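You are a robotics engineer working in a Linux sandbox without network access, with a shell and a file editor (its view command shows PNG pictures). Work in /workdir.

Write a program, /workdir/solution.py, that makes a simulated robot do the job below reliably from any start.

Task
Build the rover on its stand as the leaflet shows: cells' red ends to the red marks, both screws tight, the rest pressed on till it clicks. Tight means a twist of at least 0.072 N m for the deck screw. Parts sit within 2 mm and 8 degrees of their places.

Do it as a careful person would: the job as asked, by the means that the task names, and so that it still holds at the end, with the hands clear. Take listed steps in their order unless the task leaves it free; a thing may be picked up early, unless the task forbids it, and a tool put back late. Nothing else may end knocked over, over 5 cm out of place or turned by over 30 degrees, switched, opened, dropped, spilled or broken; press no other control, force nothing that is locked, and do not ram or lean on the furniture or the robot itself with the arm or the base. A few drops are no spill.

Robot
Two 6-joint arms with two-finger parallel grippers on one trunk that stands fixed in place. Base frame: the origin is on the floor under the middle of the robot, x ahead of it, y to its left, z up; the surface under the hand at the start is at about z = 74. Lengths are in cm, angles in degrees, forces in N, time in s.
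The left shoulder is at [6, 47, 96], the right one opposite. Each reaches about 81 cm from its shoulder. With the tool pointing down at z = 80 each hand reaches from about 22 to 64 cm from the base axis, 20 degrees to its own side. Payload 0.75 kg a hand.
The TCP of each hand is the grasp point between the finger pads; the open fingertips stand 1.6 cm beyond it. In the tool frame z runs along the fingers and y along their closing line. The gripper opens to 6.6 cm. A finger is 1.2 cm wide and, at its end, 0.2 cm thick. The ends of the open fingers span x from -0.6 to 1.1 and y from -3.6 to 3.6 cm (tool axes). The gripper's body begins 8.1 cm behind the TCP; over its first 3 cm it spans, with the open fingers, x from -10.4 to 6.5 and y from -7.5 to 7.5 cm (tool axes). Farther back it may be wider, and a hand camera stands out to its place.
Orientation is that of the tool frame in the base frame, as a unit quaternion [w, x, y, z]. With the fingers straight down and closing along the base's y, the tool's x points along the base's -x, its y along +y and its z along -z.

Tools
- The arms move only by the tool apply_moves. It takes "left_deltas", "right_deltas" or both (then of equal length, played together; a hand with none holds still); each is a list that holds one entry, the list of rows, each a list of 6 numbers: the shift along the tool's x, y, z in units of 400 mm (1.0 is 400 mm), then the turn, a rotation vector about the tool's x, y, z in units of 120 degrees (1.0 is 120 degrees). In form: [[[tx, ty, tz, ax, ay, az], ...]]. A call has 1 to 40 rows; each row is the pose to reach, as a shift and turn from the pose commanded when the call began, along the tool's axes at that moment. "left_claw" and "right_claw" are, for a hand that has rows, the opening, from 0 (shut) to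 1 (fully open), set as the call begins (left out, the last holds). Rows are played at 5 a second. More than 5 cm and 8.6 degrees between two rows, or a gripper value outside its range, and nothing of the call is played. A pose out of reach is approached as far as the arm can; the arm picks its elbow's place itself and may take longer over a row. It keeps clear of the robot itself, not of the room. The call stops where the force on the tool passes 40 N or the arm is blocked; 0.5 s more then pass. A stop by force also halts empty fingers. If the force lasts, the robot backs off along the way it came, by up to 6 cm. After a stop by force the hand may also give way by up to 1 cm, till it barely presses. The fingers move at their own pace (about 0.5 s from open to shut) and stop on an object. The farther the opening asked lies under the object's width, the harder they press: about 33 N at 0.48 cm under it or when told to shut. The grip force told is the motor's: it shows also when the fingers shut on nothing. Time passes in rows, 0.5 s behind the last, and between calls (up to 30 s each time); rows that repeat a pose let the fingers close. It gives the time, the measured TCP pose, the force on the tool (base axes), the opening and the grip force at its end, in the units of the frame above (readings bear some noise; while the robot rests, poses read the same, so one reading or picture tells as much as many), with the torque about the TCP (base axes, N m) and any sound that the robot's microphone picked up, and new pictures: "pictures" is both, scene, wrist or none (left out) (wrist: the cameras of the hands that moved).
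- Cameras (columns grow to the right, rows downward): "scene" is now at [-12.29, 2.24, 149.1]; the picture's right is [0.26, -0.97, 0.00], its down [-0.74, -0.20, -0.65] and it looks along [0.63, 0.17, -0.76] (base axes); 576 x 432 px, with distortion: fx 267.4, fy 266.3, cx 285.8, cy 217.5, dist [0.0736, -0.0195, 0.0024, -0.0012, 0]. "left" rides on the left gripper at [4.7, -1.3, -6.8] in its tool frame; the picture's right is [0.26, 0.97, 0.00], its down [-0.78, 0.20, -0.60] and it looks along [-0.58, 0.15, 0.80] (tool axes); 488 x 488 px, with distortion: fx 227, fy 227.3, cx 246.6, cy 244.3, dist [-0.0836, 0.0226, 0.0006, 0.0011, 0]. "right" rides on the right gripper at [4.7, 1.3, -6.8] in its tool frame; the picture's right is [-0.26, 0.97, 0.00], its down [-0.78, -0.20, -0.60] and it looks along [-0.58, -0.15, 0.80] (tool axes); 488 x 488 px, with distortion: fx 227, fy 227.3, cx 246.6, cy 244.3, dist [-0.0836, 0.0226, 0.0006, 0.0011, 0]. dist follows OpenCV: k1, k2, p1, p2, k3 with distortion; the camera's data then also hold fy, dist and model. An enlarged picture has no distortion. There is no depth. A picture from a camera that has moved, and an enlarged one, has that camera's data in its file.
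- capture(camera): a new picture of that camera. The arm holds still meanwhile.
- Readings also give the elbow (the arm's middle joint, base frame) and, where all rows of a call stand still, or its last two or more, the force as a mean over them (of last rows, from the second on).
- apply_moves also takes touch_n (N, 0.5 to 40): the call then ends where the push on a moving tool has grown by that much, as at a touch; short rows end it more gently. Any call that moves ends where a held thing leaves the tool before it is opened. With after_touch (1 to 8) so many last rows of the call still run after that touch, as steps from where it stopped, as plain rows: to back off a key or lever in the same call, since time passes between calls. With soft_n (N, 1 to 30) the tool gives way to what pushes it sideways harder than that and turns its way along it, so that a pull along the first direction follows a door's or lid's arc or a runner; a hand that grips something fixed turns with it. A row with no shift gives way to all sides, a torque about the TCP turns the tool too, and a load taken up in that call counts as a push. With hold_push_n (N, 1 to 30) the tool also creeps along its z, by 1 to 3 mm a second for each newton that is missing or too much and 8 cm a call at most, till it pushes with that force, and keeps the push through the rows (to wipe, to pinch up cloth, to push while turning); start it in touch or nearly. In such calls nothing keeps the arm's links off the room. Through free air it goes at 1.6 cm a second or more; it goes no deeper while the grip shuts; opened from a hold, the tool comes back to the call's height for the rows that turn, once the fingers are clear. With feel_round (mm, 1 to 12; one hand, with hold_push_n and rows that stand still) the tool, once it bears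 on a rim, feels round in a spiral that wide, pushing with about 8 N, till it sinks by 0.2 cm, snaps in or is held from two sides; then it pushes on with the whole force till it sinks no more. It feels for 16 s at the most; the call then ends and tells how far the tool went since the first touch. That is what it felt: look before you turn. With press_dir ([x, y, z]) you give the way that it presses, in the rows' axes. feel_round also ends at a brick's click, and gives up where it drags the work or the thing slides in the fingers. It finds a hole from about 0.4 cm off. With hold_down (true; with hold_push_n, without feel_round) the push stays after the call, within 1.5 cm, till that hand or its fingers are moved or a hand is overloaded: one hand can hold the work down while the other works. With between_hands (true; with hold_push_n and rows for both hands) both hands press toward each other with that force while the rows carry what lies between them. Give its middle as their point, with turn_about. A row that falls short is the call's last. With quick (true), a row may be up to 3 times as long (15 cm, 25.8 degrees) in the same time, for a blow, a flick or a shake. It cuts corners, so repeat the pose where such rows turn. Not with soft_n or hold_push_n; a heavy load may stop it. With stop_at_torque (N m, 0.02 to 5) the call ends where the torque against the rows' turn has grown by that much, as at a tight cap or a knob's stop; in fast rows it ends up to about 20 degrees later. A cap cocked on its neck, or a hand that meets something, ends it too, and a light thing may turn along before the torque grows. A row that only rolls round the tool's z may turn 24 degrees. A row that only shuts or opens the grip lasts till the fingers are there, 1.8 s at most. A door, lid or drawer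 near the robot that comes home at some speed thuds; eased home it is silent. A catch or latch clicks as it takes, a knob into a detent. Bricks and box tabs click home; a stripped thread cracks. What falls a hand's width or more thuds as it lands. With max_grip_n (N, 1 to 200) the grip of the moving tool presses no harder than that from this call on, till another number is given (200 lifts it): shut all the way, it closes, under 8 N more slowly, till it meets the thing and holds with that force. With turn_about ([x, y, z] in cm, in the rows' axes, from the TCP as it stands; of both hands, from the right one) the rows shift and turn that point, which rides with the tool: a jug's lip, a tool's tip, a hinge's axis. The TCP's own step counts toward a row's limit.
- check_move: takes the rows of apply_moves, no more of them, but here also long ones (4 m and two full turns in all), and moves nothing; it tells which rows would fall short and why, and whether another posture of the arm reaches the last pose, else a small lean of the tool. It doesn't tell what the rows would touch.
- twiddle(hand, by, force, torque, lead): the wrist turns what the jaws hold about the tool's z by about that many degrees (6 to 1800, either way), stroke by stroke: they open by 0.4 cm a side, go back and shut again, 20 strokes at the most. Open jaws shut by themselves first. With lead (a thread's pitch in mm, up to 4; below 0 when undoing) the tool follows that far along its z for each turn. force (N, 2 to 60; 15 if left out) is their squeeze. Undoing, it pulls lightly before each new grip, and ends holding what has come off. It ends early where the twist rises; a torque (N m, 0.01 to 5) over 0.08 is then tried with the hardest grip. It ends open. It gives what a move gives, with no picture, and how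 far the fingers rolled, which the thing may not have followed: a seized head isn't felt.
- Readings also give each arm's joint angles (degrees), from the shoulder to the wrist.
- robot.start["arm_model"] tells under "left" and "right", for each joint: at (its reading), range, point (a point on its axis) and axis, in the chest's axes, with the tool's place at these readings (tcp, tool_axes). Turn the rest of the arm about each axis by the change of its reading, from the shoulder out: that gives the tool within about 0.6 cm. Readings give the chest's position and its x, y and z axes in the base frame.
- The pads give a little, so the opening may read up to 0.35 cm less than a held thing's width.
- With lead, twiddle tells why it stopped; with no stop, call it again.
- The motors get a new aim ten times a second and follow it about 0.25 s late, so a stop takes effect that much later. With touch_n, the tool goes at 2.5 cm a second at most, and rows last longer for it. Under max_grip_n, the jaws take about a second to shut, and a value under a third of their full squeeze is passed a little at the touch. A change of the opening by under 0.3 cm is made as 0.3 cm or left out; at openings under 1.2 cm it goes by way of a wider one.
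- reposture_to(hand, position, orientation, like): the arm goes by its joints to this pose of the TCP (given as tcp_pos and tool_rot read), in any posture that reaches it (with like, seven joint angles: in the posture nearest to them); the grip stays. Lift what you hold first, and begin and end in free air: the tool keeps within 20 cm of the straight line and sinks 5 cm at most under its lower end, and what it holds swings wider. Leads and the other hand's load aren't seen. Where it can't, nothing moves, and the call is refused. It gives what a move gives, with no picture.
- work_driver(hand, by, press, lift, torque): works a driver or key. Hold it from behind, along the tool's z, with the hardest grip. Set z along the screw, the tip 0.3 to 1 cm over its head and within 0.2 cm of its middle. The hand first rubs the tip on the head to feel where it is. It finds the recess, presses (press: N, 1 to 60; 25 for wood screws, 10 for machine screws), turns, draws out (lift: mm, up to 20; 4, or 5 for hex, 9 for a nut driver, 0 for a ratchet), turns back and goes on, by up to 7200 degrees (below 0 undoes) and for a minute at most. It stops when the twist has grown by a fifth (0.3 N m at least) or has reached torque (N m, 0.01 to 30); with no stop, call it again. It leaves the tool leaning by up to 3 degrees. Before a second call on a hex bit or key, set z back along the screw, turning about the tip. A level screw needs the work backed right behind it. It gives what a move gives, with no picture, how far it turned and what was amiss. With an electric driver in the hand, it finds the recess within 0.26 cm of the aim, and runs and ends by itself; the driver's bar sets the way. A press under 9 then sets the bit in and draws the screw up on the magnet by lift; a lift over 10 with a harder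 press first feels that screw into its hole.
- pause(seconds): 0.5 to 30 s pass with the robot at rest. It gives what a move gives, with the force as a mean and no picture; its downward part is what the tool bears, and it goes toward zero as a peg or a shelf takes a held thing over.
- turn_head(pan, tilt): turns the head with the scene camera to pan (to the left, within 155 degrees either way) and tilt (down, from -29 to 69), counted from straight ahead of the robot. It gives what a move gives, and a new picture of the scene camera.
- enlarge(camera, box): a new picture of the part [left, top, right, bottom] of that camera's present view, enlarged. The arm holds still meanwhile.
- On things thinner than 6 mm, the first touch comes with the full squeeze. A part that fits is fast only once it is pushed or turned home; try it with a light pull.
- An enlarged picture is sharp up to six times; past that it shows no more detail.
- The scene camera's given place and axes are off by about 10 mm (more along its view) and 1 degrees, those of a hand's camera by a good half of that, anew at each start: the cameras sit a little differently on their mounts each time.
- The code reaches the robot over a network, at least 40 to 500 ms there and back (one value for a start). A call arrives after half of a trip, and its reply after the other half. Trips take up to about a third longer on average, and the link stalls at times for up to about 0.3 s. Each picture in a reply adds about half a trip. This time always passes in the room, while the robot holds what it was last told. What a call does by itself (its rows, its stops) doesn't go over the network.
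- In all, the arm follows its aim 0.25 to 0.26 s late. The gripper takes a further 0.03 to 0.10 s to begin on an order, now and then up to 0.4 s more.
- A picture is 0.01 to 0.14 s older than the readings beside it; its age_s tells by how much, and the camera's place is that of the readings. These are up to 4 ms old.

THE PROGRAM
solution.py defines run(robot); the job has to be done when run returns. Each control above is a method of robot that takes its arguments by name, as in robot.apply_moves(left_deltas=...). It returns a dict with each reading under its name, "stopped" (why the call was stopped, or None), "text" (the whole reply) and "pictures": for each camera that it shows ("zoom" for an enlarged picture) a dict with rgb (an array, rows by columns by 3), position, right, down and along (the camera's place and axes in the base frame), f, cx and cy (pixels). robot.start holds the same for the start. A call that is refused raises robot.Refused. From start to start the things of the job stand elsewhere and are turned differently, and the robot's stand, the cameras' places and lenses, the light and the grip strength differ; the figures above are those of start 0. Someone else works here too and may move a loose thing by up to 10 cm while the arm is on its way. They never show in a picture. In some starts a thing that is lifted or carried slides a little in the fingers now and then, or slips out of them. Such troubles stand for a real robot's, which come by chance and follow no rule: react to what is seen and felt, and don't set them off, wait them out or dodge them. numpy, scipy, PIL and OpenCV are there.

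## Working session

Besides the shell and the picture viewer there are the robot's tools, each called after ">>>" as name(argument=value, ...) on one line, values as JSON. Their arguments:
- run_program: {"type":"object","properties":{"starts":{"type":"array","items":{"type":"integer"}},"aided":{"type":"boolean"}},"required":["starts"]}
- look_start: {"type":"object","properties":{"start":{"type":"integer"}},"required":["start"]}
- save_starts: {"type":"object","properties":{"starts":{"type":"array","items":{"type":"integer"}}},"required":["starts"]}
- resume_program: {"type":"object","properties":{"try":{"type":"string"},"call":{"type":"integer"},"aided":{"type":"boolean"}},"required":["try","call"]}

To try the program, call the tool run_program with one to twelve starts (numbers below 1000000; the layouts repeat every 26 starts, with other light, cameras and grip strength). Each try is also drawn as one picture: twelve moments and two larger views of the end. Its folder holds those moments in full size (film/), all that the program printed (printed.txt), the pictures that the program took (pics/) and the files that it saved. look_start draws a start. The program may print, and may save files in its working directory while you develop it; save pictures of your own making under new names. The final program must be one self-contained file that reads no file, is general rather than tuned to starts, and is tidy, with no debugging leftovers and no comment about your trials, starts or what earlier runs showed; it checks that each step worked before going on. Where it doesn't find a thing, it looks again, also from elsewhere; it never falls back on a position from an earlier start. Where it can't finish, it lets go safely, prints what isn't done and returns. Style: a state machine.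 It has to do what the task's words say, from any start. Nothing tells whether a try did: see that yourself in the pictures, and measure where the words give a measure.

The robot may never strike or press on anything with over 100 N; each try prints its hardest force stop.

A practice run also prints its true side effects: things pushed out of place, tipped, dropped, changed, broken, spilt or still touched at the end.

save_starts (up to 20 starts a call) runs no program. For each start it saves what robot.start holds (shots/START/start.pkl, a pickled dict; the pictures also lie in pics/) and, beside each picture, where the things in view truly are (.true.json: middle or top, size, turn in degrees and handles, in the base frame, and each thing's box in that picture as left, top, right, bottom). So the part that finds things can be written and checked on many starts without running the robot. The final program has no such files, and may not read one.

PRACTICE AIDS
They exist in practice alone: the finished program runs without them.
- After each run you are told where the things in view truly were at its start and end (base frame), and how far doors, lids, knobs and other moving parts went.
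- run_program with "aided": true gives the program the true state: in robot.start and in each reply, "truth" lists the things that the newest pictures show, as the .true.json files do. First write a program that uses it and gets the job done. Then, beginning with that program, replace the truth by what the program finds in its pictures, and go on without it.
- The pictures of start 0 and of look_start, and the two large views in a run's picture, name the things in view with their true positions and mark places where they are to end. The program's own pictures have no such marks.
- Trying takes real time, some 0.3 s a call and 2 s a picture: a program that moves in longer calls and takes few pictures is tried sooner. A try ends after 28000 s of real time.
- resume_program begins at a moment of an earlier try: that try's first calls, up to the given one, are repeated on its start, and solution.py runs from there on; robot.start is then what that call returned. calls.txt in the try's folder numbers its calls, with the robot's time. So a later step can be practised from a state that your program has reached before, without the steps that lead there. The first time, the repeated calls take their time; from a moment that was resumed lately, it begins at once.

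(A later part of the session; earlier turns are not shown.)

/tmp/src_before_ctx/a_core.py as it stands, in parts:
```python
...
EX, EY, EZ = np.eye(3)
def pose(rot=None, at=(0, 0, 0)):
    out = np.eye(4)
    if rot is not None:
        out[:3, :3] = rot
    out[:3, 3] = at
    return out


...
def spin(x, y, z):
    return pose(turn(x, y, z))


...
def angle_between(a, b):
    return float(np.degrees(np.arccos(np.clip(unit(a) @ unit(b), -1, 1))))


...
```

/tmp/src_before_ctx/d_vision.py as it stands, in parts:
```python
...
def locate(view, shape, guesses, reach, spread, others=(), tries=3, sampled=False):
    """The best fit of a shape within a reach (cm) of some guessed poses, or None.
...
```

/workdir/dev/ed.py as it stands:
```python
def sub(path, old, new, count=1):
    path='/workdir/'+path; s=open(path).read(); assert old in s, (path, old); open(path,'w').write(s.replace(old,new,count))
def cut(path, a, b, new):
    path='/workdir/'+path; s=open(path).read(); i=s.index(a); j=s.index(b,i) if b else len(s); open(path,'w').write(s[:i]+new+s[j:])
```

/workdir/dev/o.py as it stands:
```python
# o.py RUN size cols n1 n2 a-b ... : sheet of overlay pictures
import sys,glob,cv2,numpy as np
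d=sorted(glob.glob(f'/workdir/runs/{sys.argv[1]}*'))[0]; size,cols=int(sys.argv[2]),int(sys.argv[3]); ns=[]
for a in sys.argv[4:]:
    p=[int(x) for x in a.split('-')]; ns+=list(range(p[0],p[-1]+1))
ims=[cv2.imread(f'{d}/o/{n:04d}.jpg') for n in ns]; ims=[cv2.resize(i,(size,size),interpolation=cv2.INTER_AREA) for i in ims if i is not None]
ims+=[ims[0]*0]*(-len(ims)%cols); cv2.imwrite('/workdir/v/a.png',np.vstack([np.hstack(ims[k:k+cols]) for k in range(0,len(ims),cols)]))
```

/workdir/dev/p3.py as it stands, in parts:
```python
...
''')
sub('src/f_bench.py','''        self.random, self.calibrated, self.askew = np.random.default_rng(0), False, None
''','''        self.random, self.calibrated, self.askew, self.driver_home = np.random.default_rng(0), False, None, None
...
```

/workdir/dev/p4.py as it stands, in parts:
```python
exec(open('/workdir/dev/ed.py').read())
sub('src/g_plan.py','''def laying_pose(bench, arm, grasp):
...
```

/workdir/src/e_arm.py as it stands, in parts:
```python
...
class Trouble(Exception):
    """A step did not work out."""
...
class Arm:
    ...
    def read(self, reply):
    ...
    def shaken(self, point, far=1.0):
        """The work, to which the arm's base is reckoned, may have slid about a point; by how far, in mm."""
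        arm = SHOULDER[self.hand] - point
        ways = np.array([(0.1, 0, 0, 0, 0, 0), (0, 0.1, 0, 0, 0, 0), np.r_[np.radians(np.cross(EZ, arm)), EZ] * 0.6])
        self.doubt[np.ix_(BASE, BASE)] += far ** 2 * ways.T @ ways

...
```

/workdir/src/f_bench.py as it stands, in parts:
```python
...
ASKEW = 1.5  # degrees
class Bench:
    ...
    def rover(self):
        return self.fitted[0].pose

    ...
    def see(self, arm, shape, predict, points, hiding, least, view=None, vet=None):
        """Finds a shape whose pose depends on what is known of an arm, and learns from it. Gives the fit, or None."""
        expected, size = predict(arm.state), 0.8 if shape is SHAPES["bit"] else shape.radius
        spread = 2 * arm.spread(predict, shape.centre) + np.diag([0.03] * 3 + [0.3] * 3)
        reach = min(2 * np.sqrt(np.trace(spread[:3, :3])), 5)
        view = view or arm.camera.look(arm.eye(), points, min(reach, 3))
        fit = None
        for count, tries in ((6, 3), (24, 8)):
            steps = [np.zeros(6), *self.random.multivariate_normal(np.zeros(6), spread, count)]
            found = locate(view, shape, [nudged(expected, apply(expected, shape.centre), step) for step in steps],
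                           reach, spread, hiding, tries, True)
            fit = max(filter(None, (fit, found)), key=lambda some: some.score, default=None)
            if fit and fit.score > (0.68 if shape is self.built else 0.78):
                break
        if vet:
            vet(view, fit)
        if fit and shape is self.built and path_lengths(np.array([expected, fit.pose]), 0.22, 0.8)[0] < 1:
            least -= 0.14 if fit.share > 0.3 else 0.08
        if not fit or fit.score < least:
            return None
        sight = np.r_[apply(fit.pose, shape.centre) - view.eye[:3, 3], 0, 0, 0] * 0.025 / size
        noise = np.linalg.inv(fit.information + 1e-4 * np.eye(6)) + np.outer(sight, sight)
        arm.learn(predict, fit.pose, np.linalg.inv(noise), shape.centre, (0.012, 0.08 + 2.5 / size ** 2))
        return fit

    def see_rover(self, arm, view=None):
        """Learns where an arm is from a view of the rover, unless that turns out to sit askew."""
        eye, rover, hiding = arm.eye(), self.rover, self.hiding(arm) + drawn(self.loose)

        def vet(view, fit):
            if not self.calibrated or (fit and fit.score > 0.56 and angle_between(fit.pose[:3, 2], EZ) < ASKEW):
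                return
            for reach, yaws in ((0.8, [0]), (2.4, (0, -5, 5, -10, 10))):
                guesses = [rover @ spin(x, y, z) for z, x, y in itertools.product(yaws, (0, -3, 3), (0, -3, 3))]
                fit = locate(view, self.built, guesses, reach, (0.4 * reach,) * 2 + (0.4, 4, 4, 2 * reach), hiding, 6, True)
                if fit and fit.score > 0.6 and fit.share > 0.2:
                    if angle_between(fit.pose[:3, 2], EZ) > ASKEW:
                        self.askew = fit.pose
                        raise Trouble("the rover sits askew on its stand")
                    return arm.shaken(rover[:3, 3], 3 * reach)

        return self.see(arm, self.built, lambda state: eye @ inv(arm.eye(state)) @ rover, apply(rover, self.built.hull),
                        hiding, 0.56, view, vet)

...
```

```bash
cd /workdir && sed -n 400,800p src/h_job.py
```

```text
        def offset():
            return apply(carried(arm.state), middle) - apply(goal, middle)

        def gap():
            return -offset() @ way * ("snap" not in arm.heard)

        def advance(short):
            arm.slide(tips(short), CREEP, free=False)
            if not short and kind not in ("screw", "cell"):
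                arm.push(tips(0), way * 0, way * 3, apply(arm.held(), middle), 2)
            for _ in range(2):
                if kind == "cell" and abs((offset() - aside) @ goal[:3, 0]) > 0.06:
                    arm.slide(tips(short), CREEP, free=False)
            report(self, round(short, 2), goal)

        stages = [(stroke - past, stroke - past + lag) for past, lag in ((0.45, 0.25), (1.2, 0.5)) if stroke > past + 0.1]
        stages.append((0, max(0.25, 0.12 * stroke)))
        for _ in range(tries):
            aside, stirs = search.best(), [] if kind in ("screw", "driver") else list(STIRS)
            search.missed(aside)
            arm.slide(tips(stroke + 0.35))
            look()
            arm.settle(tips(stroke + 0.3), (0.045, 0.5))
            report(self, f'aim {(100 * self.bench.rover[:3, :3].T @ aside).round().astype(int)}', goal)
            for short, caught in stages:
                advance(short)
                while (before := gap()) > caught and stirs:
                    radius = stirs.pop(0)
                    arm.stir(tips(before), apply(arm.held(), middle), radius * normals(way), 10 * radius * way, 3 * way)
                    report(self, f'stir{radius}', goal)
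                    if gap() < before - 0.15:
                        aside = offset() - way * (offset() @ way)
                        advance(short)
                if gap() > caught:
                    break
            else:
                yield tips(0)
            left = gap()
            arm.relax()
            if abs(left - stroke) < 0.3:
                arm.touches(carried, middle, way, left - stroke)
            arm.slide(shift(*way * (gap() - stroke - 0.4)) @ arm.tips())

    def insert(self):
        """Brings the part into its seat, presses it home if it is one that clicks, and lets go."""
        bench, arm, part, seat, goal = self.bench, self.arm, self.arm.load, self.todo[0], self.plan.goal
        look = functools.partial(self.look_at_rover, arm, apply(goal, part.shape.hull))
        self.look_at_rover(arm, apply(bench.rover, bench.built.hull))
        firm = not seat.tips_rover or self.steady(goal @ inv(arm.held()), apply(goal, seat.spot), seat.burden)
        arm.heard = ""
        for tips in self.lower(goal, bench.rover[:3, :3] @ seat.way, seat.stroke, look, self.search, 2 + self.watches):
            if seat.span or not (seat.clicks and firm) or self.press(seat, tips, apply(arm.held(), seat.spot), 0.2):
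                break
        else:
            if self.watches < 2:
                return self.watch
            self.retries = 0
            raise Trouble(f"the {part.kind} does not go into its place")
        part.pose, part.perched, self.placed = bench.rover @ seat.pose, True, part
        bench.loose.append(part)
        self.release(RELEASE_SLACK)
        if arm.heard.rfind("snap") > arm.heard.rfind("pop"):
            return self.advance
        return self.mend if "pop" in arm.heard and "snap" not in arm.heard else self.check

    def watch_load(self, points):
        """Has the other hand's camera look at some points of the load from two sides. Gives from how many it saw them."""
        bench, arm, helper, middle = self.bench, self.arm, self.arm.partner, points.mean(0)
        self.lift_off()
        postures = bench.viewpoints(helper, middle, (5, 8, 11), (20, 40, 55, 70))
        sights, seen_from = unit((helper.tips(postures) @ helper.mount)[:, :3, 3] - middle), []
        in_the_way = gaps(obstacles(arm, arm.joints)[:1] + bench.fitted, middle + np.arange(2, 14.0)[:, None, None] * sights)
        costs = 3 * abs(sights[:, 2] - 0.5) + 2 * ramp(0.3 - in_the_way).sum(0) + 0.3 * bench.random.random(len(postures))
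        for _ in range(min(4, len(postures))):
            alike = sum(abs(unit(sights[:, :2]) @ side) for side in seen_from)
            best = (costs + 2 * alike + np.linalg.norm(postures - helper.joints, axis=1) / 300).argmin()
            costs += np.exp(-np.linalg.norm(sights - sights[best], axis=1) / 0.2)
            bench.go(helper, postures[best])
            view = helper.camera.look(helper.eye(), points, 3)
            helper.shaken(bench.rover[:3, 3])
            if bench.see_rover(helper) and bench.see_rover(helper, view):
                view.eye = helper.eye()
                before = arm.tips() @ arm.held()
                seen_from += [unit(sights[best, :2])] if bench.watch_load(arm, view) else []
                note('  watch', len(seen_from), (step_to(before, arm.tips() @ arm.held(), apply(inv(before), middle)).reshape(2, 3) @ bench.rover[:3, :3]).ravel(), sights[best] @ bench.rover[:3, :3])
            if len(seen_from) == 2:
                break
        return len(seen_from)

    def watch(self):
        """Finds with the other hand's camera where the part really is: its own sees poorly how far off it is."""
        bench, arm, seat, goal = self.bench, self.arm, self.todo[0], self.plan.goal
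        self.watches += 1
        arm.slide(backed(goal @ inv(arm.held()), bench.rover[:3, :3] @ seat.way * (seat.stroke + 0.6)))
        self.look_at_rover(arm, apply(goal, arm.load.shape.hull))
        seen = self.sees_load()
        arm.carry(arm.load, arm.held(), WATCH_DOUBTS if seen else np.maximum(WATCH_DOUBTS, SLID_DOUBTS))
        if self.watch_load(apply(arm.tips() @ arm.held(), arm.load.shape.hull)):
            self.search = Search(bench.rover[:3, :3] @ seat.way)
        elif not seen:
            raise Trouble(f"the {seat.kind} can't be made out in the fingers")
        self.ease_off()
        return self.insert

    def shows_in_place(self, part):
        """Whether the camera of the hand at work shows a part at the next seat."""
        bench, goal = self.bench, self.bench.rover @ self.todo[0].pose
        view = self.look_at_rover(self.arm, apply(goal, part.shape.hull))
        fit = locate(view, part.shape, [goal], 0.7, (0.15, 0.15, 0.15, 3, 3, 3),
                     bench.hiding(self.arm) + drawn(bench.things([part])))
        note('  check', fit and (round(fit.score, 2), log6(inv(goal) @ fit.pose)))
        if not fit or fit.score < 0.45:
            return False
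        found = untwisted(part.kind, fit.pose, goal)
        moved_by = np.linalg.norm(apply(found, part.shape.hull) - apply(goal, part.shape.hull), axis=1)
        if part.kind != "screw" and not self.todo[0].clicks:
            return moved_by.max() < 0.42
        return moved_by.mean() < 0.3 or path_lengths(np.array([goal, fit.pose]), 0.45, max(8, 14 / part.shape.radius))[0] < 1

    def check(self):
        """Looks whether the part that was put in is in its place; if that doesn't show, looks again from elsewhere."""
        part = self.placed
        if norm(self.arm.tips()[:3, 3] - part.centre) > 11 or not self.shows_in_place(part):
            self.ease_off()
            if not self.face(part.centre, (9, 12)) or not self.shows_in_place(part):
                self.placed, part.inspected = None, False
                raise Trouble(f"the {part.kind} is not in its place")
        return self.poke if self.todo[0].clicks else self.advance

    def press_home(self, seat):
        """Presses on a part that is in its seat with shut fingertips. True if it clicks."""
        bench, way = self.bench, self.bench.rover[:3, :3] @ seat.way
        for spot in seat.pokes:
            self.ease_off()
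            spot = apply(bench.rover @ seat.pose, np.array(spot))
            arm, tips = poking_pose(bench, seat, spot)
            if arm:
                bench.go(self.use(arm), arm.solve(backed(tips, 2 * way)), seat.span)
                if seat.tips_rover:
                    self.steady(tips, spot, seat.burden)
                arm.heard = ""
                self.land(arm, backed(tips, 0.15 * way) if seat.span else tips, way)
                if seat.span:
                    arm.settle(backed(tips, 0.15 * way), (0.045, 0.5))
                    arm.set_opening(0)
                self.poking = tips
                self.press(seat, tips, apply(inv(tips), spot))
                arm.relax()
                arm.set_opening(seat.span)
                arm.slide(backed(tips, 2.5 * way), MEDIUM)
                if "snap" in arm.heard:
                    return True
        return False

    def poke(self):
        """Presses the part home; if it won't click, it is taken out and put in anew."""
        seat = self.todo[0]
        if not self.press_home(seat):
            if self.failures < PATIENCE // 2:
                self.shunned.append(self.plan.grasp)
                self.placed.inspected, self.placed = False, None
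                raise Trouble(f"the {seat.kind} has not clicked")
            self.undone.append(f"the {seat.kind} has not clicked")
        return self.advance

    def mend(self):
        """Presses the nearest part home again, as something has popped out of its catch."""
        fitted = [seat for seat in SEATS if seat.clicks and seat not in self.todo]
        seat = min(fitted, key=lambda seat: norm((seat.pose - self.todo[0].pose)[:3, 3]), default=None)
        if seat and not self.press_home(seat):
            self.undone.append(f"the {seat.kind} may have come loose")
        return self.check

    def advance(self):
        seat = self.todo.pop(0)
        self.bench.loose.remove(self.placed)
        self.bench.add_to_rover(Thing(seat.kind, self.bench.rover @ seat.pose))
        self.slack_screws += self.bench.fitted[-1:] if seat.kind == "screw" else []
        self.failures, self.rounds, self.shunned, self.placed = 0, 0, [], None
        self.ease_off()
        return self.choose

    def take_driver(self):
        """Takes the driver out of its holder, or from where it was laid."""
        bench, driver = self.bench, self.bench.driver
        arm = self.face(driver.centre, (16, 20))
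        if not arm or not bench.see_part(arm, driver, 2.5):
            raise Trouble("the driver is not where it was")
        bench.see_part(arm, bench.holder, 1.0)
        arm, grasp = driver_grasp(bench, [screw.pose[:3, 3] for screw in self.slack_screws], self.hidden)
        tips = driver.pose @ grasp
        bench.go(self.use(arm), arm.solve(backed(tips, 2 * way_in(tips))), FULL_OPENING)
        for share in (1, 0):
            if not bench.see_part(arm, driver, 1.0):
                raise Trouble("the driver is not where it was")
            bench.see_part(arm, bench.holder, 1.0)
            tips = driver.pose @ grasp
            arm.slide(backed(tips, share * way_in(tips)), MEDIUM)
        arm.settle(tips, (0.1, 1))
        arm.relax()
        arm.set_opening(0)
        if abs(arm.opening - DRIVER_WIDTH) > 0.4:
            raise Trouble(f"the grip on the driver is {arm.opening} cm wide, which doesn't fit")
        arm.carry(driver, inv(grasp))
        arm.weight, self.grip_width, self.retries = DRIVER_WEIGHT, arm.opening, 2
        bench.fixtures.remove(driver)
        bench.driver_home = bench.driver_home if driver.perched else driver.pose
        arm.slide(shift(0, 0, DRIVER_LIFT) @ arm.tips(), (0.8, 3))
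        return self.choose

    def lay_driver(self):
        """Lays the driver on the table for the time being, as it keeps the hands from a part where it stands."""
        bench, arm, driver = self.bench, self.arm, self.bench.driver
        goal, cost = laying_pose(bench, arm, inv(arm.held()), *berths(bench, self.hidden))
        if cost == np.inf:
            raise Trouble("there is no place to lay the driver")
        bench.go(arm, arm.solve(shift(0, 0, 3) @ goal @ inv(arm.held())))
        self.see_driver()
        arm.slide(shift(0, 0, -0.1) @ goal @ inv(arm.held()), CREEP, free=False)
        driver.pose, driver.perched, arm.weight, self.hidden = goal, True, 0.0, None
        self.release(FULL_OPENING)
        bench.fixtures.append(driver)
        bench.see_part(arm, driver, 1.5)
        return self.choose

    def see_driver(self):
        """Finds how the driver sits in the fingers."""
        self.see_load()
        self.arm.carry(self.arm.load, self.arm.held(), GRIP_DOUBTS)
        self.bench.see_bit(self.arm)

    def draw_bit(self, rise):
        """Draws the bit up out of a screw's head; while it is wedged there, wriggles it under a light pull."""
        arm, start = self.arm, self.arm.tips()
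        arm.relax()
        for radius in 2 * STIRS:
            arm.stir(shift(0, 0, 0.2) @ start, arm.held()[:3, 3], radius * normals(EZ), 8 * radius * EZ, 5 * EZ)
            note('  draw', radius, (arm.tips() - start)[:3, 3], arm.force)
            if (arm.tips() - start)[2, 3] > 0.3:
                break
        arm.slide(shift(0, 0, rise) @ start, free=False)
        note('  drawn', rise, (arm.tips() - start)[:3, 3], arm.force)

    def drive(self):
        """Sets the bit in a screw's head and presses, which starts the driver, till its clutch clicks."""
        bench, arm, screw = self.bench, self.arm, self.slack_screws[0]
        head = apply(screw.pose, 0.41 * EZ)
        self.see_driver()
        goal, cost = driving_pose(bench, arm, inv(arm.held()), head, arm.joints)
        if cost == np.inf:
            self.retries = 0
            raise Trouble("the driver, as it is held, can't be brought to the screw")

        def tips(height):
            return shift(*aside + height * EZ) @ goal @ inv(arm.held())

        def height():
            return (arm.tips() @ arm.held())[2, 3] - head[2]

        aside = bench.random.normal(0, 0.04 * self.failures, 3) * [1, 1, 0]
        bench.go(arm, arm.solve(tips(1.3)))
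        arm.shaken(bench.rover[:3, 3])
        bench.see_rover(arm)
        self.see_driver()
        arm.settle(tips(1.0), (0.15, 0.7))
        self.watch_load(np.array([head, head + 3 * EZ]))
        self.steady(tips(-0.9), head, -13 * EZ)
        arm.settle(tips(0.35), (0.05, 0.5))
        arm.heard = ""
        try:
            arm.slide(tips(-0.6 if screw.driven else -0.2), CREEP, free=False)
            for before, force in zip((0,) + DRIVING_PUSHES, DRIVING_PUSHES):
                clicked = "click" in arm.heard
                arm.push(tips(np.clip(height(), -1.0, 0)), -before * EZ, -force * EZ, arm.held()[:3, 3])
                report(self, force, goal)
                if clicked:
                    break
        finally:
            screw.driven |= height() < -0.5
            if "click" in arm.heard and height() < -0.1:
                screw.pose = shift(0, 0, -SCREW_RISE) @ screw.pose
                self.slack_screws.remove(screw)
                self.failures, self.retries = 0, 2
        self.draw_bit(1.3 - height())
        self.ease_off()
        if screw in self.slack_screws:
            raise Trouble("the driver has not tightened the screw")
        return self.choose

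    def return_driver(self):
        """Stands the driver back in its holder."""
        bench, arm, driver, holder = self.bench, self.arm, self.bench.driver, self.bench.holder
        depth = holder.shape.high[2] - IN_HOLDER[2, 3]

        def look():
            self.see_driver()
            bench.see_part(arm, holder, 1.0)
            goal[:3, 3] = (holder.pose @ IN_HOLDER)[:3, 3]

        goal = bench.driver_home.copy()
        self.see_driver()
        bench.go(arm, arm.solve(shift(0, 0, depth + 1.5) @ goal @ inv(arm.held())))
        look()
        if next(self.lower(goal, -EZ, depth, look, Search(-EZ, 2.5), 10), None) is None:
            raise Trouble("the driver does not go into its holder")
        driver.pose, driver.perched, arm.weight, self.hidden = goal, False, 0.0, None
        self.release(FULL_OPENING)
        bench.fixtures.append(driver)
        if not bench.see_part(arm, driver, 1.0):
            self.undone.append("the driver does not seem to stand in its holder")
        return self.choose

    def recover(self):
        """Gets the arms into a known state, clear of things."""
        bench, arm = self.bench, self.arm
        for some in bench.arms:
            if some is arm or not some.in_step:
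                with contextlib.suppress(self.robot.Refused):
                    some.renew_aim()
        if arm.load and arm.opening < max(self.grip_width - 0.6, 0.12):
            arm.load.pose = arm.tips() @ arm.held()
            self.lose(arm.load)
            arm.carry(None)
        if arm.load is bench.driver and norm((arm.tips() @ arm.held() - bench.rover)[:3, 3]) < 9:
            self.draw_bit(2.2)
        elif arm.load and bench.room(arm, arm.joints) < 0.5:
            arm.slide(shift(0, 0, 2) @ arm.tips())
        elif not arm.load and bench.fitted and bench.room(arm, arm.joints) < 1.5:
            self.release(PICK_SLACK)
        self.ease_off()
        if bench.askew is not None and self.failures < PATIENCE:
            return self.reseat
        self.retries -= 1
        if arm.load and arm.load is not bench.driver:
            if self.plan.width and self.retries >= 0 and self.failures < PATIENCE:
                return self.carry
            self.shunned.append(inv(arm.held()))
            self.plan = Shift(bench, arm.load, arm)
            if self.plan.cost < np.inf:
                return self.set_down
            raise Trouble(f"there is no place to put the {arm.load.kind} down")
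        return self.choose if bench.calibrated or self.failures >= PATIENCE else self.survey

    def reseat(self):
        """Drags the rover off the fence of its stand, on which it has come to ride."""
        bench, tipped, self.bench.askew = self.bench, self.bench.askew, None
        self.retries += 1
        homes = holding_spots(bench)
        downhill, spots = unit(tipped[:3, 2] * [1, 1, 0]), apply(tipped @ inv(bench.rover), homes)
        ways = (homes - spots) * [1, 1, 0] + 0.35 * downhill
        if self.arm.load:
            bench.go(self.arm, self.arm.solve(shift(0, 0, 4) @ self.arm.tips()))
        else:
            bench.park(self.arm)
        things = bench.things() + obstacles(self.arm, self.arm.joints) * bool(self.arm.load)
        _, arm, tips, best = pressing_pose([arm for arm in bench.arms if not arm.load], homes,
                                           0.3 * (spots.mean(0) - spots) @ downhill - 3 * np.linalg.norm(ways, axis=1), -EZ, things)
        if not arm:
            raise Trouble("there is no way to set the rover straight")
        tips = shift(*spots[best] - homes[best]) @ tips
        bench.go(arm, arm.solve(backed(tips, -2 * EZ)), 0)
        arm.settle(backed(tips, -0.8 * EZ), (0.1, 1))
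        arm.slide(tips, CREEP, free=False)
        arm.push(tips, 0 * EZ, -7 * EZ, np.zeros(3))
        goal, way = shift(*ways[best]) @ arm.tips(), unit(ways[best])
        for pull in (3, 6, 9, 12):
            arm.slide(goal, CREEP, free=False, yields=arm.yielding(arm.joints, pull * way - 7 * EZ))
            note('  drag', (arm.tips() - tips)[:3, 3], ways[best], downhill, apply(inv(bench.rover), tips[:3, 3]), log6(inv(bench.rover) @ tipped))
            if (goal - arm.tips())[:3, 3] @ way < 0.1:
                break
        arm.relax()
        arm.slide(shift(0, 0, 2) @ arm.tips(), MEDIUM)
        self.look_at_rover(arm, apply(bench.rover, bench.built.hull))
        return self.recover

    def finish(self):
        """Makes sure that the rover sits straight on its stand, and takes the hands away."""
        bench = self.bench
        if self.failures < PATIENCE and self.face(bench.rover[:3, 3], (16, 20)):
            self.look_at_rover(self.arm, apply(bench.rover, bench.built.hull))
        for arm in bench.arms:
            bench.park(arm)

    def abandon(self):
        """The last resort: lowers the load onto whatever lies below it, and lets go."""
        arm = self.arm
        if arm.load:
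            arm.renew_aim()
            below = np.array([shift(0, 0, -drop) @ arm.tips() for drop in np.arange(0, 50, 0.2)])
            joints = arm.solve(below)
            free = (joint_margin(joints) > 0) & (self.bench.room(arm, np.nan_to_num(joints)) > 0)
            arm.slide(below[free.argmin()], MEDIUM, free=False)
            self.release(FULL_OPENING)
        return self.finish


def run(robot):
    Job(robot).run()
```

```bash
cd /workdir && python3 - <<'E'
exec(open('/workdir/dev/ed.py').read())
sub('src/f_bench.py','''        if vet:
            vet(view, fit)
''','''        fit = vet(view, fit) if vet else fit
''')
cut('src/f_bench.py','''        def vet(view, fit):''','''        return self.see(arm, self.built''','''        def level(fit):
            return fit and angle_between(fit.pose[:3, 2], EZ) < ASKEW

        def vet(view, fit):
            if not self.calibrated or (level(fit) and fit.score > 0.56):
                return fit
            for reach, yaws in ((0.8, [0]), (2.4, (0, -5, 5, -10, 10))):
                guesses = [rover @ spin(x, y, z) for z, x, y in itertools.product(yaws, (0, -3, 3), (0, -3, 3))]
                found = locate(view, self.built, guesses, reach, (0.4 * reach,) * 2 + (0.4, 4, 4, 2 * reach), hiding, 6, True)
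                if level(found) and found.score > 0.6 and found.share > 0.2:
                    arm.shaken(rover[:3, 3], 3 * reach)
                    break
                if found and found.score > 0.6 and found.share > 0.3:
                    self.askew = found.pose
                    raise Trouble("the rover sits askew on its stand")
            return fit if level(fit) else None

''')
E
grep -n "def vet" -A 20 src/f_bench.py; cat dev/ed.py; grep -v "^   #\|CK call\| R \| P " runs/068_start82/notes.txt | grep -B6 -A3 '!!' | cut -c1-220
```

```text
373:        def vet(view, fit):
374-            if not self.calibrated or (level(fit) and fit.score > 0.56):
375-                return fit
376-            for reach, yaws in ((0.8, [0]), (2.4, (0, -5, 5, -10, 10))):
377-                guesses = [rover @ spin(x, y, z) for z, x, y in itertools.product(yaws, (0, -3, 3), (0, -3, 3))]
378-                found = locate(view, self.built, guesses, reach, (0.4 * reach,) * 2 + (0.4, 4, 4, 2 * reach), hiding, 6, True)
379-                if level(found) and found.score > 0.6 and found.share > 0.2:
380-                    arm.shaken(rover[:3, 3], 3 * reach)
381-                    break
382-                if found and found.score > 0.6 and found.share > 0.3:
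383-                    self.askew = found.pose
384-                    raise Trouble("the rover sits askew on its stand")
385-            return fit if level(fit) else None
386-
387-        return self.see(arm, self.built, lambda state: eye @ inv(arm.eye(state)) @ rover, apply(rover, self.built.hull),
388-                        hiding, 0.56, view, vet)
389-
390-    def see_load(self, arm, doubts):
391-        """Learns how the load sits in the fingers."""
392-        eye, shape = arm.eye(), arm.load.shape
393-        arm.carry(arm.load, arm.held(), doubts)
def sub(path, old, new, count=1):
    path='/workdir/'+path; s=open(path).read(); assert old in s, (path, old); open(path,'w').write(s.replace(old,new,count))
def cut(path, a, b, new):
    path='/workdir/'+path; s=open(path).read(); i=s.index(a); j=s.index(b,i) if b else len(s); open(path,'w').write(s[:i]+new+s[j:])
insert t1022 w581 bumper
  hold 19 [ 3.97 -0.73  0.32] 40
check t1069 w611 bumper
  check (np.float64(0.58), array([-0.05,  0.17, -0.09, -4.97,  1.62,  3.27]))
poke t1069 w614 bumper
  hold 19 [ 4.35 -0.8   0.  ] 60
  !! Trouble('there is no free way for the right arm')
recover t1108 w638 bumper
choose t1121 w641 bumper
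check t1121 w641 bumper
  check (np.float64(0.85), array([-0.02, -0.04,  0.16, -1.33,  0.47,  0.05]))
poke t1121 w642 bumper
  hold 19 [ 4.35 -0.8   0.  ] 60
  !! Trouble('there is no free way for the right arm')
recover t1127 w655 bumper
choose t1140 w658 bumper
check t1140 w658 bumper
--
pick t2426 w1454 green dome left cost 4.6 direct True green dome tilt 31>60 w1.3 at [40. 50. 75.]
carry t2457 w1465 green dome
insert t2465 w1469 green dome
   > 1012 apply_moves heard: snap
choose t2493 w1487 wheel
pick t2493 w1498 wheel left cost 6.2 direct False wheel tilt 19>30 w5.2 at [36. 16. 77.]
  !! Trouble('the wheel is not where it was')
recover t2512 w1502 wheel
choose t2517 w1503 wheel
pick t2519 w1526 wheel left cost 8.3 direct False wheel tilt 28>11 w5.2 at [37. 15. 79.]
  !! Trouble('the wheel is not where it was')
recover t2552 w1534 wheel
choose t2554 w1535 wheel
hunt t2557 w1537 wheel
```

```bash
cd /workdir && cat dev/hook.py; grep -n "^def \|^class " src/g_plan.py
```

```text
# ---- development only
import pickle,time,os,traceback,re
np.set_printoptions(suppress=True,precision=2,linewidth=200)
os.makedirs('o',exist_ok=True); NOTE=open('notes.txt','w'); T0=time.time(); NPIC=[0]; NOW=[0.]; CALLS=[0]
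def note(*a): print(*a,file=NOTE,flush=True)
def show(v,g=.8): return np.ascontiguousarray((np.clip(v.image/1.15,0,1)**g*255).astype(np.uint8)[...,::-1])
def keep(v): return dict(image=v.image.astype(np.float16),focal=v.focal,centre=v.centre,eye=v.eye.copy())
def name_of(shape): return next((k for k,s in SHAPES.items() if s is shape),'fingers' if len(shape.planes)==2 else 'built')
_locate=locate; QUIET=[True]
def locate(view,shape,guesses,reach,spread,others=(),tries=3,sampled=False):
    t0=time.time(); f=_locate(view,shape,guesses,reach,spread,others,tries,sampled)
    if view.size.max()<1000 and not QUIET[0]:
        NPIC[0]+=1; n=NPIC[0]; im=show(view); t=f.pose if f else guesses[0]
        view.cover(others); s=Sketch(view,shape,t,500)
        for u in s.at: cv2.circle(im,tuple(np.round(u*8).astype(int)),5,(255,0,255),-1,cv2.LINE_AA,3)
        txt=f'{n} {name_of(shape)} {f.score if f else -1:.2f}'; cv2.putText(im,txt,(3,20),0,.7,(255,0,0),2); cv2.imwrite(f'o/{n:04d}.jpg',im)
        note('   #'+txt,f'sh{f.share if f else 0:.2f}',step_to(guesses[0],t,shape.centre),f'n{len(guesses)} r{reach:.1f} {time.time()-t0:.1f}s')
        pickle.dump(dict(jpg=cv2.imencode('.jpg',(np.clip(view.image/1.5,0,1)*255).astype(np.uint8),[1,97])[1],focal=view.focal,centre=view.centre,eye=view.eye,shape=name_of(shape),
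            guesses=np.array(guesses),reach=reach,spread=spread,pose=t,others=[(name_of(s),p) for s,p in others],opening=[a.opening for a in JOB[0].bench.arms],done=len(JOB[0].bench.fitted),rover=JOB[0].bench.rover),open(f'o/{n:04d}.pkl','wb'))
    return f
_read=Arm.read; LAST={}
def read(self,reply): NOW[0]=reply['time_s']; LAST.clear(); LAST.update(reply); _read(self,reply)
Arm.read=read
JOB=[None]
def traced(name):
    f=getattr(Job,name)
    @functools.wraps(f)
    def g(self,*a):
        if name=='choose': checkpoint(self)
        JOB[0]=self; QUIET[0]=name=='survey'; p=self.plan
        note(f'{name} t{NOW[0]:.0f} w{time.time()-T0:.0f}',self.todo[0].kind if self.todo else '',*([p.arm.hand,f'cost {p.cost:.1f} direct {p.direct} {p.part.kind} tilt {angle_between((p.part.pose@p.pick)[:3,2],-EZ):.0f}>{angle_between((p.goal@p.grasp)[:3,2],-EZ):.0f} w{p.width} at',p.part.centre.round()] if name=='pick' else []))
        try: return f(self,*a)
        except Exception as e:
            note('  !!',repr(e))
            if not isinstance(e,Trouble): traceback.print_exc()
            raise
    setattr(Job,name,g)
for _n in 'survey calibrate choose hunt pick carry set_down insert watch mend check poke take_driver lay_driver drive return_driver recover reseat finish abandon'.split():
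    if hasattr(Job,_n): traced(_n)
def report(job,force,goal=None):
    b,p=job.bench,job.plan; a=job.arm; R=b.rover; goal=p.goal if goal is None else goal; sh=SHAPES['bit' if a.load is b.driver else p.part.kind]; F=np.array(LAST[a.hand+'_wrist_force']); text=a.heard
    loc=lambda t,g:np.r_[R[:3,:3].T@step_to(g,t,sh.centre)[:3],R[:3,:3].T@step_to(g,t,sh.centre)[3:]]; I=lambda v:v.round().astype(int)
    if not a.load: note(f' P {force}',I(100*R[:3,:3].T@(a.tips()-job.poking)[:3,3]),'F',I(F),'g',a.opening,LAST[a.hand+'_gripper_force'],text); return
    t=a.tips()@a.held(); m=loc(t,goal); note(f' R {force}: m',I(m[:3]*100),f'{norm(m[3:]):.1f}','F',I(F),'g',a.opening,LAST[a.hand+'_gripper_force'],text,f'#{NPIC[0]}')
SEEN=[0,'feel',26]
_play=Arm.play; TQ=open('torque.txt','w')
def play(self,aims,opening=None,**o):
    t=_play(self,aims,opening,**o); h=self.hand
    print(HANDS.index(h),*np.r_[inverse(h,self.aim),self.joints,LAST[h+'_wrist_force'],LAST[h+'_torque']].round(3),file=TQ,flush=True); return t
Arm.play=play

import sys,types,glob,io
def brief(t): return ' | '.join(l for l in t.split('\n') if l and not re.match('(left|right)_|chest|head |time_s|(left|right) joints allow|stops so far',l))
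class Proxy:
    def __init__(s,r): s.r=r; s.start=r.start; s.Refused=r.Refused
    def __getattr__(s,n):
        f=getattr(s.r,n)
        def g(**k):
            CALLS[0]+=1; r=f(**k)
            if 'time_s' in r: NOW[0]=r['time_s']
            t=brief(r.get('text',''))
            if t and n!='enlarge': note('   >',CALLS[0],n,t[:400])
            return r
        return g
ROBOT=[None]
class Pk(pickle.Pickler):
    def persistent_id(s,o):
        if isinstance(o,Proxy): return ('robot',0)
        if isinstance(o,type) and globals().get(o.__name__) is o and o.__module__==__name__: return ('class',o.__name__)
        if isinstance(o,Shape): return next((('shape',k) for k,v in SHAPES.items() if v is o),None)
        if isinstance(o,Seat): return ('seat',SEATS.index(o))
        if isinstance(o,Plan): return ('none',0)
class Up(pickle.Unpickler):
    def persistent_load(s,p): return {'robot':lambda k:ROBOT[0],'class':lambda k:globals()[k],'shape':lambda k:SHAPES[k],'seat':lambda k:SEATS[k],'none':lambda k:None}[p[0]](p[1])
def checkpoint(job):
    with open(f'ck_{NOW[0]:.1f}.pkl','wb') as f: Pk(f).dump((job,CALLS[0],NOW[0],[a.reading for a in job.bench.arms]))
    note('CK call',CALLS[0])
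def start_number():
    m=re.search(r'start(\d+)',os.getcwd()); return int(m.group(1)) if m else -1
def get_job(robot):
    "a fresh job, or the one saved at the moment that is resumed"
    ROBOT[0]=Proxy(robot)
    if robot.start['time_s']<1: return Job(ROBOT[0]),False
    fs=sorted(glob.glob(f'/workdir/runs/*_start{start_number()}*/ck_*.pkl'),key=lambda f:abs(float(f.split('ck_')[1][:-4])-robot.start['time_s']))
    job,CALLS[0],NOW[0],_=Up(open(fs[0],'rb')).load(); note('resumed',fs[0],robot.start['time_s'],[a.reading[:3,3]-robot.start.get(a.hand+'_tcp_pos',0) for a in job.bench.arms])
    for k,v in Job(Fresh(job)).__dict__.items(): job.__dict__.setdefault(k,v)
    for t in job.bench.things(): t.__dict__.setdefault("vetted",False); t.__dict__.setdefault("driven",False); t.__dict__.setdefault('shifts',0)
    job.bench.arms[1].partner,job.bench.arms[0].partner=job.bench.arms; job.bench.fixtures[:3]=job.bench.body()
    for a in job.bench.arms: a.heard=''; a.force=np.zeros(3)
    if job.bench.driver.pose[2,3]>76 and not job.bench.driver.perched and job.bench.driver in job.bench.fixtures: job.bench.driver.pose=job.bench.holder.pose@IN_HOLDER
    job.bench.calibrated=True; job.bench.__dict__.setdefault("askew",None); job.bench.__dict__.setdefault("driver_home",job.bench.driver.pose)
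    if job.bench.fixtures[0].margin<3: job.bench.fixtures[:3]=job.bench.body()
    JOB[0]=job; return job,True
class Fresh:
    def __init__(s,job): s.start=pickle.load(open('/workdir/shots/0/start.pkl','rb'))
def run(robot):
    job,resumed=get_job(robot); job.run(job.choose if resumed else None)
_print=print
def print(*a,**k):
    if k: return _print(*a,**k)
    if str(a[0]).startswith('Not done') and 'not fitted' in str(a[1]): return
    _print(str(a[0])[:70],*a[1:])
def snap(job,name,pts,margin=1.5,arm=None):
    a=arm or job.arm; v=a.camera.look(a.eye(),np.array(pts),margin); cv2.imwrite(name+'.jpg',show(v)); pickle.dump(keep(v),open(name+'.pkl','wb')); return v
5:class Seat:
74:def symmetries(kind):
80:class Grasps:
103:def grasps_of(kind):
119:def way_in(tips):
124:def backed(tips, way):
130:def over_table(tips, opening):
135:def shortfall(room, wanted, weight):
139:def hand_costs(arm, tips, openings, things, lead_in, gives=0.03, slack=0.0):
171:def easiest(arms, tips, openings, penalties, things, lead_in=-2.5 * EZ, more=lambda tips: 0):
187:class Options:
227:def pick_options(bench, part, grasps, shunned, things):
240:def pick_cost(bench, part, things):
248:def holding_options(bench, arm, grasps):
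255:def free_places(bench, part, count):
269:class Plan:
342:def slipperiness(part, tips):
353:class Shift:
434:def shift_plan(bench, part):
446:def best_plan(bench, parts, seat, shunned=()):
458:def pressing_pose(arms, points, penalties, way, things):
470:def holding_spots(bench):
474:def holding_pose(bench, arm, poses, opening, place, force):
491:def clamping_poses(bench, arm, seat):
501:def poking_pose(bench, seat, spot):
513:def driving_pose(bench, arm, grasp, head, start):
524:def berths(bench, part):
535:def laying_pose(bench, arm, grasp, poses, penalties):
546:def hidden_by_driver(bench, part):
553:def driver_grasp(bench, heads, hidden):
```

```bash
cd /workdir && grep -v "^   #\|CK call" runs/068_start82/notes.txt | awk '/^poke t1121/,/^choose t12[3-9]/' | cut -c1-200 | head -50; sed -n 456,512p src/g_plan.py
```

```text
poke t1121 w642 bumper
  hold 19 [ 4.35 -0.8   0.  ] 60
  !! Trouble('there is no free way for the right arm')
recover t1127 w655 bumper
choose t1140 w658 bumper
check t1140 w658 bumper
  check (np.float64(0.85), array([-0.02, -0.02,  0.14, -1.23,  0.5 ,  0.06]))
poke t1140 w659 bumper
  hold 19 [ 4.03 -0.74  0.38] 50
 P 8 [13  7 15] F [ 2 -4 16] g 0.53 33.0 
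 P 13 [11  6 10] F [-3  0 19] g 0.53 33.1 
   > 481 apply_moves heard: snap
 P 16 [13  5  3] F [-3  0 23] g 0.53 33.0 snap
choose t1233 w704 deck


def pressing_pose(arms, points, penalties, way, things):
    """The easiest pose of shut fingertips that press along a way on one of some points, as cost, arm, pose and point."""
    angles = np.array(list(itertools.product(range(0, 360, 20), (0, 14, 28, 40, 50, 60), range(0, 360, 30))))
    tips = np.tile(np.eye(4), (len(angles), 1, 1))
    tips[:, :3, :3] = (Rotation.align_vectors([way], [EZ])[0] * Rotation.from_euler("ZYZ", angles, degrees=True)).as_matrix()
    tips[:, :3, 3] = -np.clip(3 * tips[:, :3, 0] @ way, -0.5, 0.5)[:, None] * tips[:, :3, 0]
    awkward = angles[:, 1] ** 2 / 900 + 3 * abs(tips[:, :3, 1] @ way)
    placed = np.concatenate([shift(*point) @ tips for point in points])
    cost, arm, best = easiest(arms, backed(placed, 0.45 * way), 0, np.add.outer(penalties, awkward).ravel(), things, 2 * way)
    return (cost, arm, placed[best], best // len(tips)) if arm else (cost, None, None, None)


def holding_spots(bench):
    return np.array([apply(thing.pose, spot) for thing in bench.fitted for spot in HOLDS.get(thing.kind, ())])


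def holding_pose(bench, arm, poses, opening, place, force):
    """Where and how hard the other hand holds the rover down while an arm goes through some poses and presses at a place.

    The force, in the rover's frame, may stray; it must not tip the rover over any edge of what the stand bears."""
    spots, place = holding_spots(bench), apply(inv(bench.rover), place)
    outward, reach = BORNE[:, :2], BORNE[:, 2]
    forces = force + STRAY_FORCE * np.vstack([normals(force), -normals(force)])
    moments = ((place[2] + 0.3) * forces[:, :2] @ outward.T - forces[:, 2:] * (outward @ place[:2] - reach)).max(0)
    local = apply(inv(bench.rover), spots)
    levers = reach - local[:, :2] @ outward.T - STRAY_SLOPE * (local[:, 2:] + 0.3)
    needed = np.maximum(moments / np.maximum(levers, 0.3), 0).max(1)
    things = bench.things() + [thing for tips in poses + [backed(poses[-1], way_in(poses[-1]))]
                               for thing in obstacles(arm, arm.solve(tips), opening)]
    _, helper, tips, best = pressing_pose([arm.partner], spots, needed / 3 + 6 * ramp(0.6 - levers.min(1)), -EZ, things)
    return (tips, np.clip(needed[best] + 5, 10, 22)) if helper else (None, 0)


def clamping_poses(bench, arm, seat):
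    """Poses in which an arm grips the middle of the bumper's bar, one finger midway between the posts, as cost and pose."""
    things, tilts = [thing for thing in bench.things() if thing.kind != seat.kind], np.arange(-5, 16, 2.5)
    for yaw in (0, 180):
        tips = np.array([bench.rover @ seat.pose @ shift(0, -1.27, 3.2) @ spin(0, 0, yaw) @ spin(0, 180 - tilt, 0)
                         @ shift(0.19, 0, 2.2) for tilt in tilts])
        cost, _, best = easiest([arm], tips, seat.span, abs(tilts - 5) / 5, things)
        yield cost, tips[best or 0]


def poking_pose(bench, seat, spot):
    """The arm and the pose with which to press on a spot of a part, best so that the other hand can hold the rover."""
    found, way = [], bench.rover[:3, :3] @ seat.way
    for arm in bench.arms:
        for cost, tips in clamping_poses(bench, arm, seat) if seat.span else [
                pressing_pose([arm], [spot], [0], way, bench.things())[::2]]:
            if cost < np.inf:
                unheld = seat.tips_rover and holding_pose(bench, arm, [tips], seat.span, spot, seat.burden)[0] is None
                found.append((cost + 14 * unheld + bench.random.random(), arm, tips))
    return min(found, key=lambda option: option[0], default=(0, None, None))[1:]
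```

```bash
cd /workdir && awk '/^choose t2493/,/^pick t26/' runs/068_start82/notes.txt | cut -c1-170 | head -70; grep -v "^   #\|CK call" runs/068_start96/notes.txt | grep -B8 -A12 '!!' | cut -c1-200
```

```text
choose t2493 w1487 wheel
pick t2493 w1498 wheel left cost 6.2 direct False wheel tilt 19>30 w5.2 at [36. 16. 77.]
   #334 wheel 0.43 sh0.79 [ 0.65 -0.43  0.59 -0.02  3.18  0.3 ] n1 r0.8 0.1s
  !! Trouble('the wheel is not where it was')
recover t2512 w1502 wheel
CK call 1020
choose t2517 w1503 wheel
   #335 wheel 0.63 sh0.79 [ 1.31 -0.77  1.69  5.99 10.96  4.97] n1 r2.5 0.1s
pick t2519 w1526 wheel left cost 8.3 direct False wheel tilt 28>11 w5.2 at [37. 15. 79.]
   #336 wheel 0.25 sh0.83 [ 0.2   0.11  0.5  -6.88 12.71  4.  ] n1 r0.8 0.1s
  !! Trouble('the wheel is not where it was')
recover t2552 w1534 wheel
CK call 1026
choose t2554 w1535 wheel
   #337 wheel 0.32 sh0.73 [ 0.61 -0.15 -1.23 -3.47 10.07 -3.38] n1 r2.5 0.1s
hunt t2557 w1537 wheel
   #338 wheel 0.26 sh0.77 [ 0.45  0.88 -0.16 -1.77 12.69  1.38] n50 r3.0 0.1s
   #339 wheel 0.61 sh1.00 [ 0.33 -2.49 -1.24 -3.12 90.11  2.04] n50 r3.0 0.1s
   #340 wheel 0.47 sh1.00 [0.07 0.13 0.38 5.28 4.39 2.1 ] n2 r2.5 0.1s
   #341 wheel 0.86 sh1.00 [  0.04   0.17  -1.38  -2.99 -89.96  -2.6 ] n49 r2.5 0.1s
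CK call 1032
choose t2562 w1539 wheel
pick t2562 w1558 wheel left cost 7.1 direct True wheel tilt 51>20 w1.8 at [51. 33. 77.]
   #342 wheel 0.92 sh0.92 [ 0.01 -0.01  0.    0.33  0.65 -0.03] n1 r0.8 0.1s
   #343 wheel 0.92 sh0.93 [ 0.01  0.01  0.03  0.15  0.84 -0.02] n1 r0.8 0.1s
carry t2602 w1568 wheel
   #344 wheel 0.98 sh0.53 [ 0.06  0.01  0.08 -0.01 -0.78  0.09] n7 r0.9 0.2s
   #345 wheel 0.96 sh0.54 [-0.01 -0.01  0.02  0.04  1.28  0.09] n7 r0.9 0.1s
insert t2617 w1577 wheel
   #346 built 0.77 sh0.07 [ 0.04 -0.01  0.06  0.17 -0.13 -0.84] n7 r0.8 0.4s
  hold 13 [ 4.71 -3.41  0.19] 50
   #347 built 0.56 sh0.66 [ 0.02  0.    0.03  0.11 -0.19  0.09] n7 r0.7 0.4s
   #348 built 0.56 sh0.66 [ 0.02  0.01  0.02  0.15 -0.19  0.14] n25 r0.7 1.2s
   #349 built 0.56 sh0.67 [ 0.02 -0.01  0.03  0.09 -0.26 -0.01] n9 r0.8 0.7s
   #350 built 0.56 sh0.66 [ 0.03 -0.01  0.02  0.12 -0.17  0.02] n45 r2.4 1.1s
   #351 built 0.79 sh0.06 [ 0.04 -0.01  0.05 -0.22 -0.04 -0.64] n7 r0.7 0.3s
 R aim [0 0 0]: m [133  13  20] 0.3 F [-2  3 -4] g 1.7 33.3  #351
 R 0.5: m [66 -6 23] 0.3 F [ 12 -14  -4] g 1.7 32.8  #351
 R 0: m [-1 -7  7] 0.2 F [ 1 -2  0] g 1.72 33.4  #351
 R 8: m [-14  -5   2] 0.3 F [ 0 -8  3] g 1.72 32.8  #351
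   > 1068 apply_moves heard: snap
 R 13: m [-31  -2  -1] 0.7 F [  0 -11   3] g 1.72 33.1 snap #351
CK call 1074
choose t2692 w1635 wheel
pick t2692 w1636 wheel left cost 4.0 direct True wheel tilt 40>50 w5.2 at [32.  5. 75.]
check t963 w542 deck
  check (np.float64(0.86), array([ 0.  ,  0.04,  0.04, -0.14,  0.19, -0.08]))
choose t974 w546 screw
pick t974 w560 screw left cost 8.1 direct True screw tilt 11>80 w0.9 at [42.  5. 74.]
  touch 0.01
  off [-0.03  0.03  0.05]
carry t1013 w573 screw
insert t1026 w583 screw
  !! Trouble("the rover can't be made out")
recover t1026 w593 screw
carry t1035 w595 screw
insert t1039 w602 screw
  hold 14 [ 3.97 -0.74  0.32] 40
 R aim [0 0 0]: m [ -2   2 116] 0.2 F [ 7 -1 -6] g 0.78 33.3  #162
 R 0.35: m [ 3 -6 28] 0.3 F [-6  2  5] g 0.78 33.4  #162
 R 0: m [ 3  7 -4] 0.2 F [-6  0  6] g 0.78 33.2  #162
check t1088 w645 screw
  check (np.float64(0.62), array([-0.21,  0.02, -0.06, -1.03,  5.28,  1.06]))
choose t1099 w651 screw
pick t1099 w657 screw right cost 14.5 direct False screw tilt 31>50 w0.9 at [ 40. -17.  74.]
  touch 0.04
```

```bash
cd /workdir && awk '/^insert t1026/,/^insert t1039/' runs/068_start96/notes.txt | cut -c1-170; python3 dev/o.py 068_start82 400 4 334-341 && cp v/a.png v/b.png; grep -n "wheel" runs/068_start82/notes.txt | head -8 | cut -c1-150
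```

```text
insert t1026 w583 screw
   #142 built 0.53 sh0.17 [ 0.02  0.    0.07  0.09 -0.08 -0.19] n7 r0.8 0.6s
   #143 built 0.55 sh0.17 [ 0.01  0.01  0.07  0.04 -0.07 -0.13] n25 r0.8 1.4s
   #144 built 0.58 sh0.16 [ 0.02 -0.02  0.06  0.12 -0.08  0.01] n9 r0.8 0.6s
   #145 built 0.56 sh0.16 [ 0.02 -0.01  0.07  0.03 -0.05 -0.06] n45 r2.4 0.9s
   #146 built 0.54 sh0.18 [-0.01  0.01  0.07  0.14 -0.07 -0.1 ] n7 r0.8 0.4s
   #147 built 0.52 sh0.18 [-0.01  0.    0.07  0.15 -0.09 -0.07] n25 r0.8 0.9s
   #148 built 0.55 sh0.17 [-0.    0.01  0.07  0.09 -0.04 -0.05] n9 r0.8 1.0s
   #149 built 0.53 sh0.17 [-0.01  0.01  0.07  0.12 -0.07 -0.07] n45 r2.4 1.0s
  !! Trouble("the rover can't be made out")
recover t1026 w593 screw
carry t1035 w595 screw
   #150 screw 0.63 sh0.92 [ 0.    0.01 -0.    0.11  0.43  1.6 ] n7 r0.9 0.7s
   #151 screw 0.63 sh0.92 [ 0.    0.01 -0.    0.11  0.43  1.6 ] n25 r0.9 1.4s
   #152 screw 0.63 sh0.92 [ 0.    0.   -0.    0.01  0.31  1.75] n7 r0.9 0.7s
   #153 screw 0.63 sh0.92 [ 0.    0.   -0.    0.01  0.31  1.75] n25 r0.9 1.8s
insert t1039 w602 screw
20:   #18 wheel 0.95 sh1.00 [-0.35 -0.13  0.32 -0.29 -2.17 -0.36] n49 r2.5 0.2s
21:   #19 wheel 0.19 sh0.85 [-0.42 -0.93 -0.5  -2.77  5.37  7.21] n2 r2.5 0.1s
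34:   #32 wheel 0.92 sh0.87 [-0.43 -0.15  0.36 -0.01 -1.78 -1.23] n49 r2.5 0.5s
35:   #33 wheel 0.32 sh0.69 [  0.88  -1.5   -0.32  10.49 -12.58  -3.65] n2 r2.5 0.2s
58:pick t162 w99 motor left cost 7.0 direct False wheel tilt 39>39 wNone at [63.  7. 77.]
59:   #54 wheel 0.84 sh0.90 [-0.01  0.01  0.02  0.13 -2.23 -0.09] n1 r0.8 0.1s
60:   #55 wheel 0.90 sh0.91 [ 0.02 -0.06  0.12 -0.16  0.45 -0.03] n1 r0.8 0.1s
63:   #56 wheel 0.04 sh0.95 [-0.57  2.63  0.13  6.48 -0.96  2.08] n49 r1.5 0.2s
```

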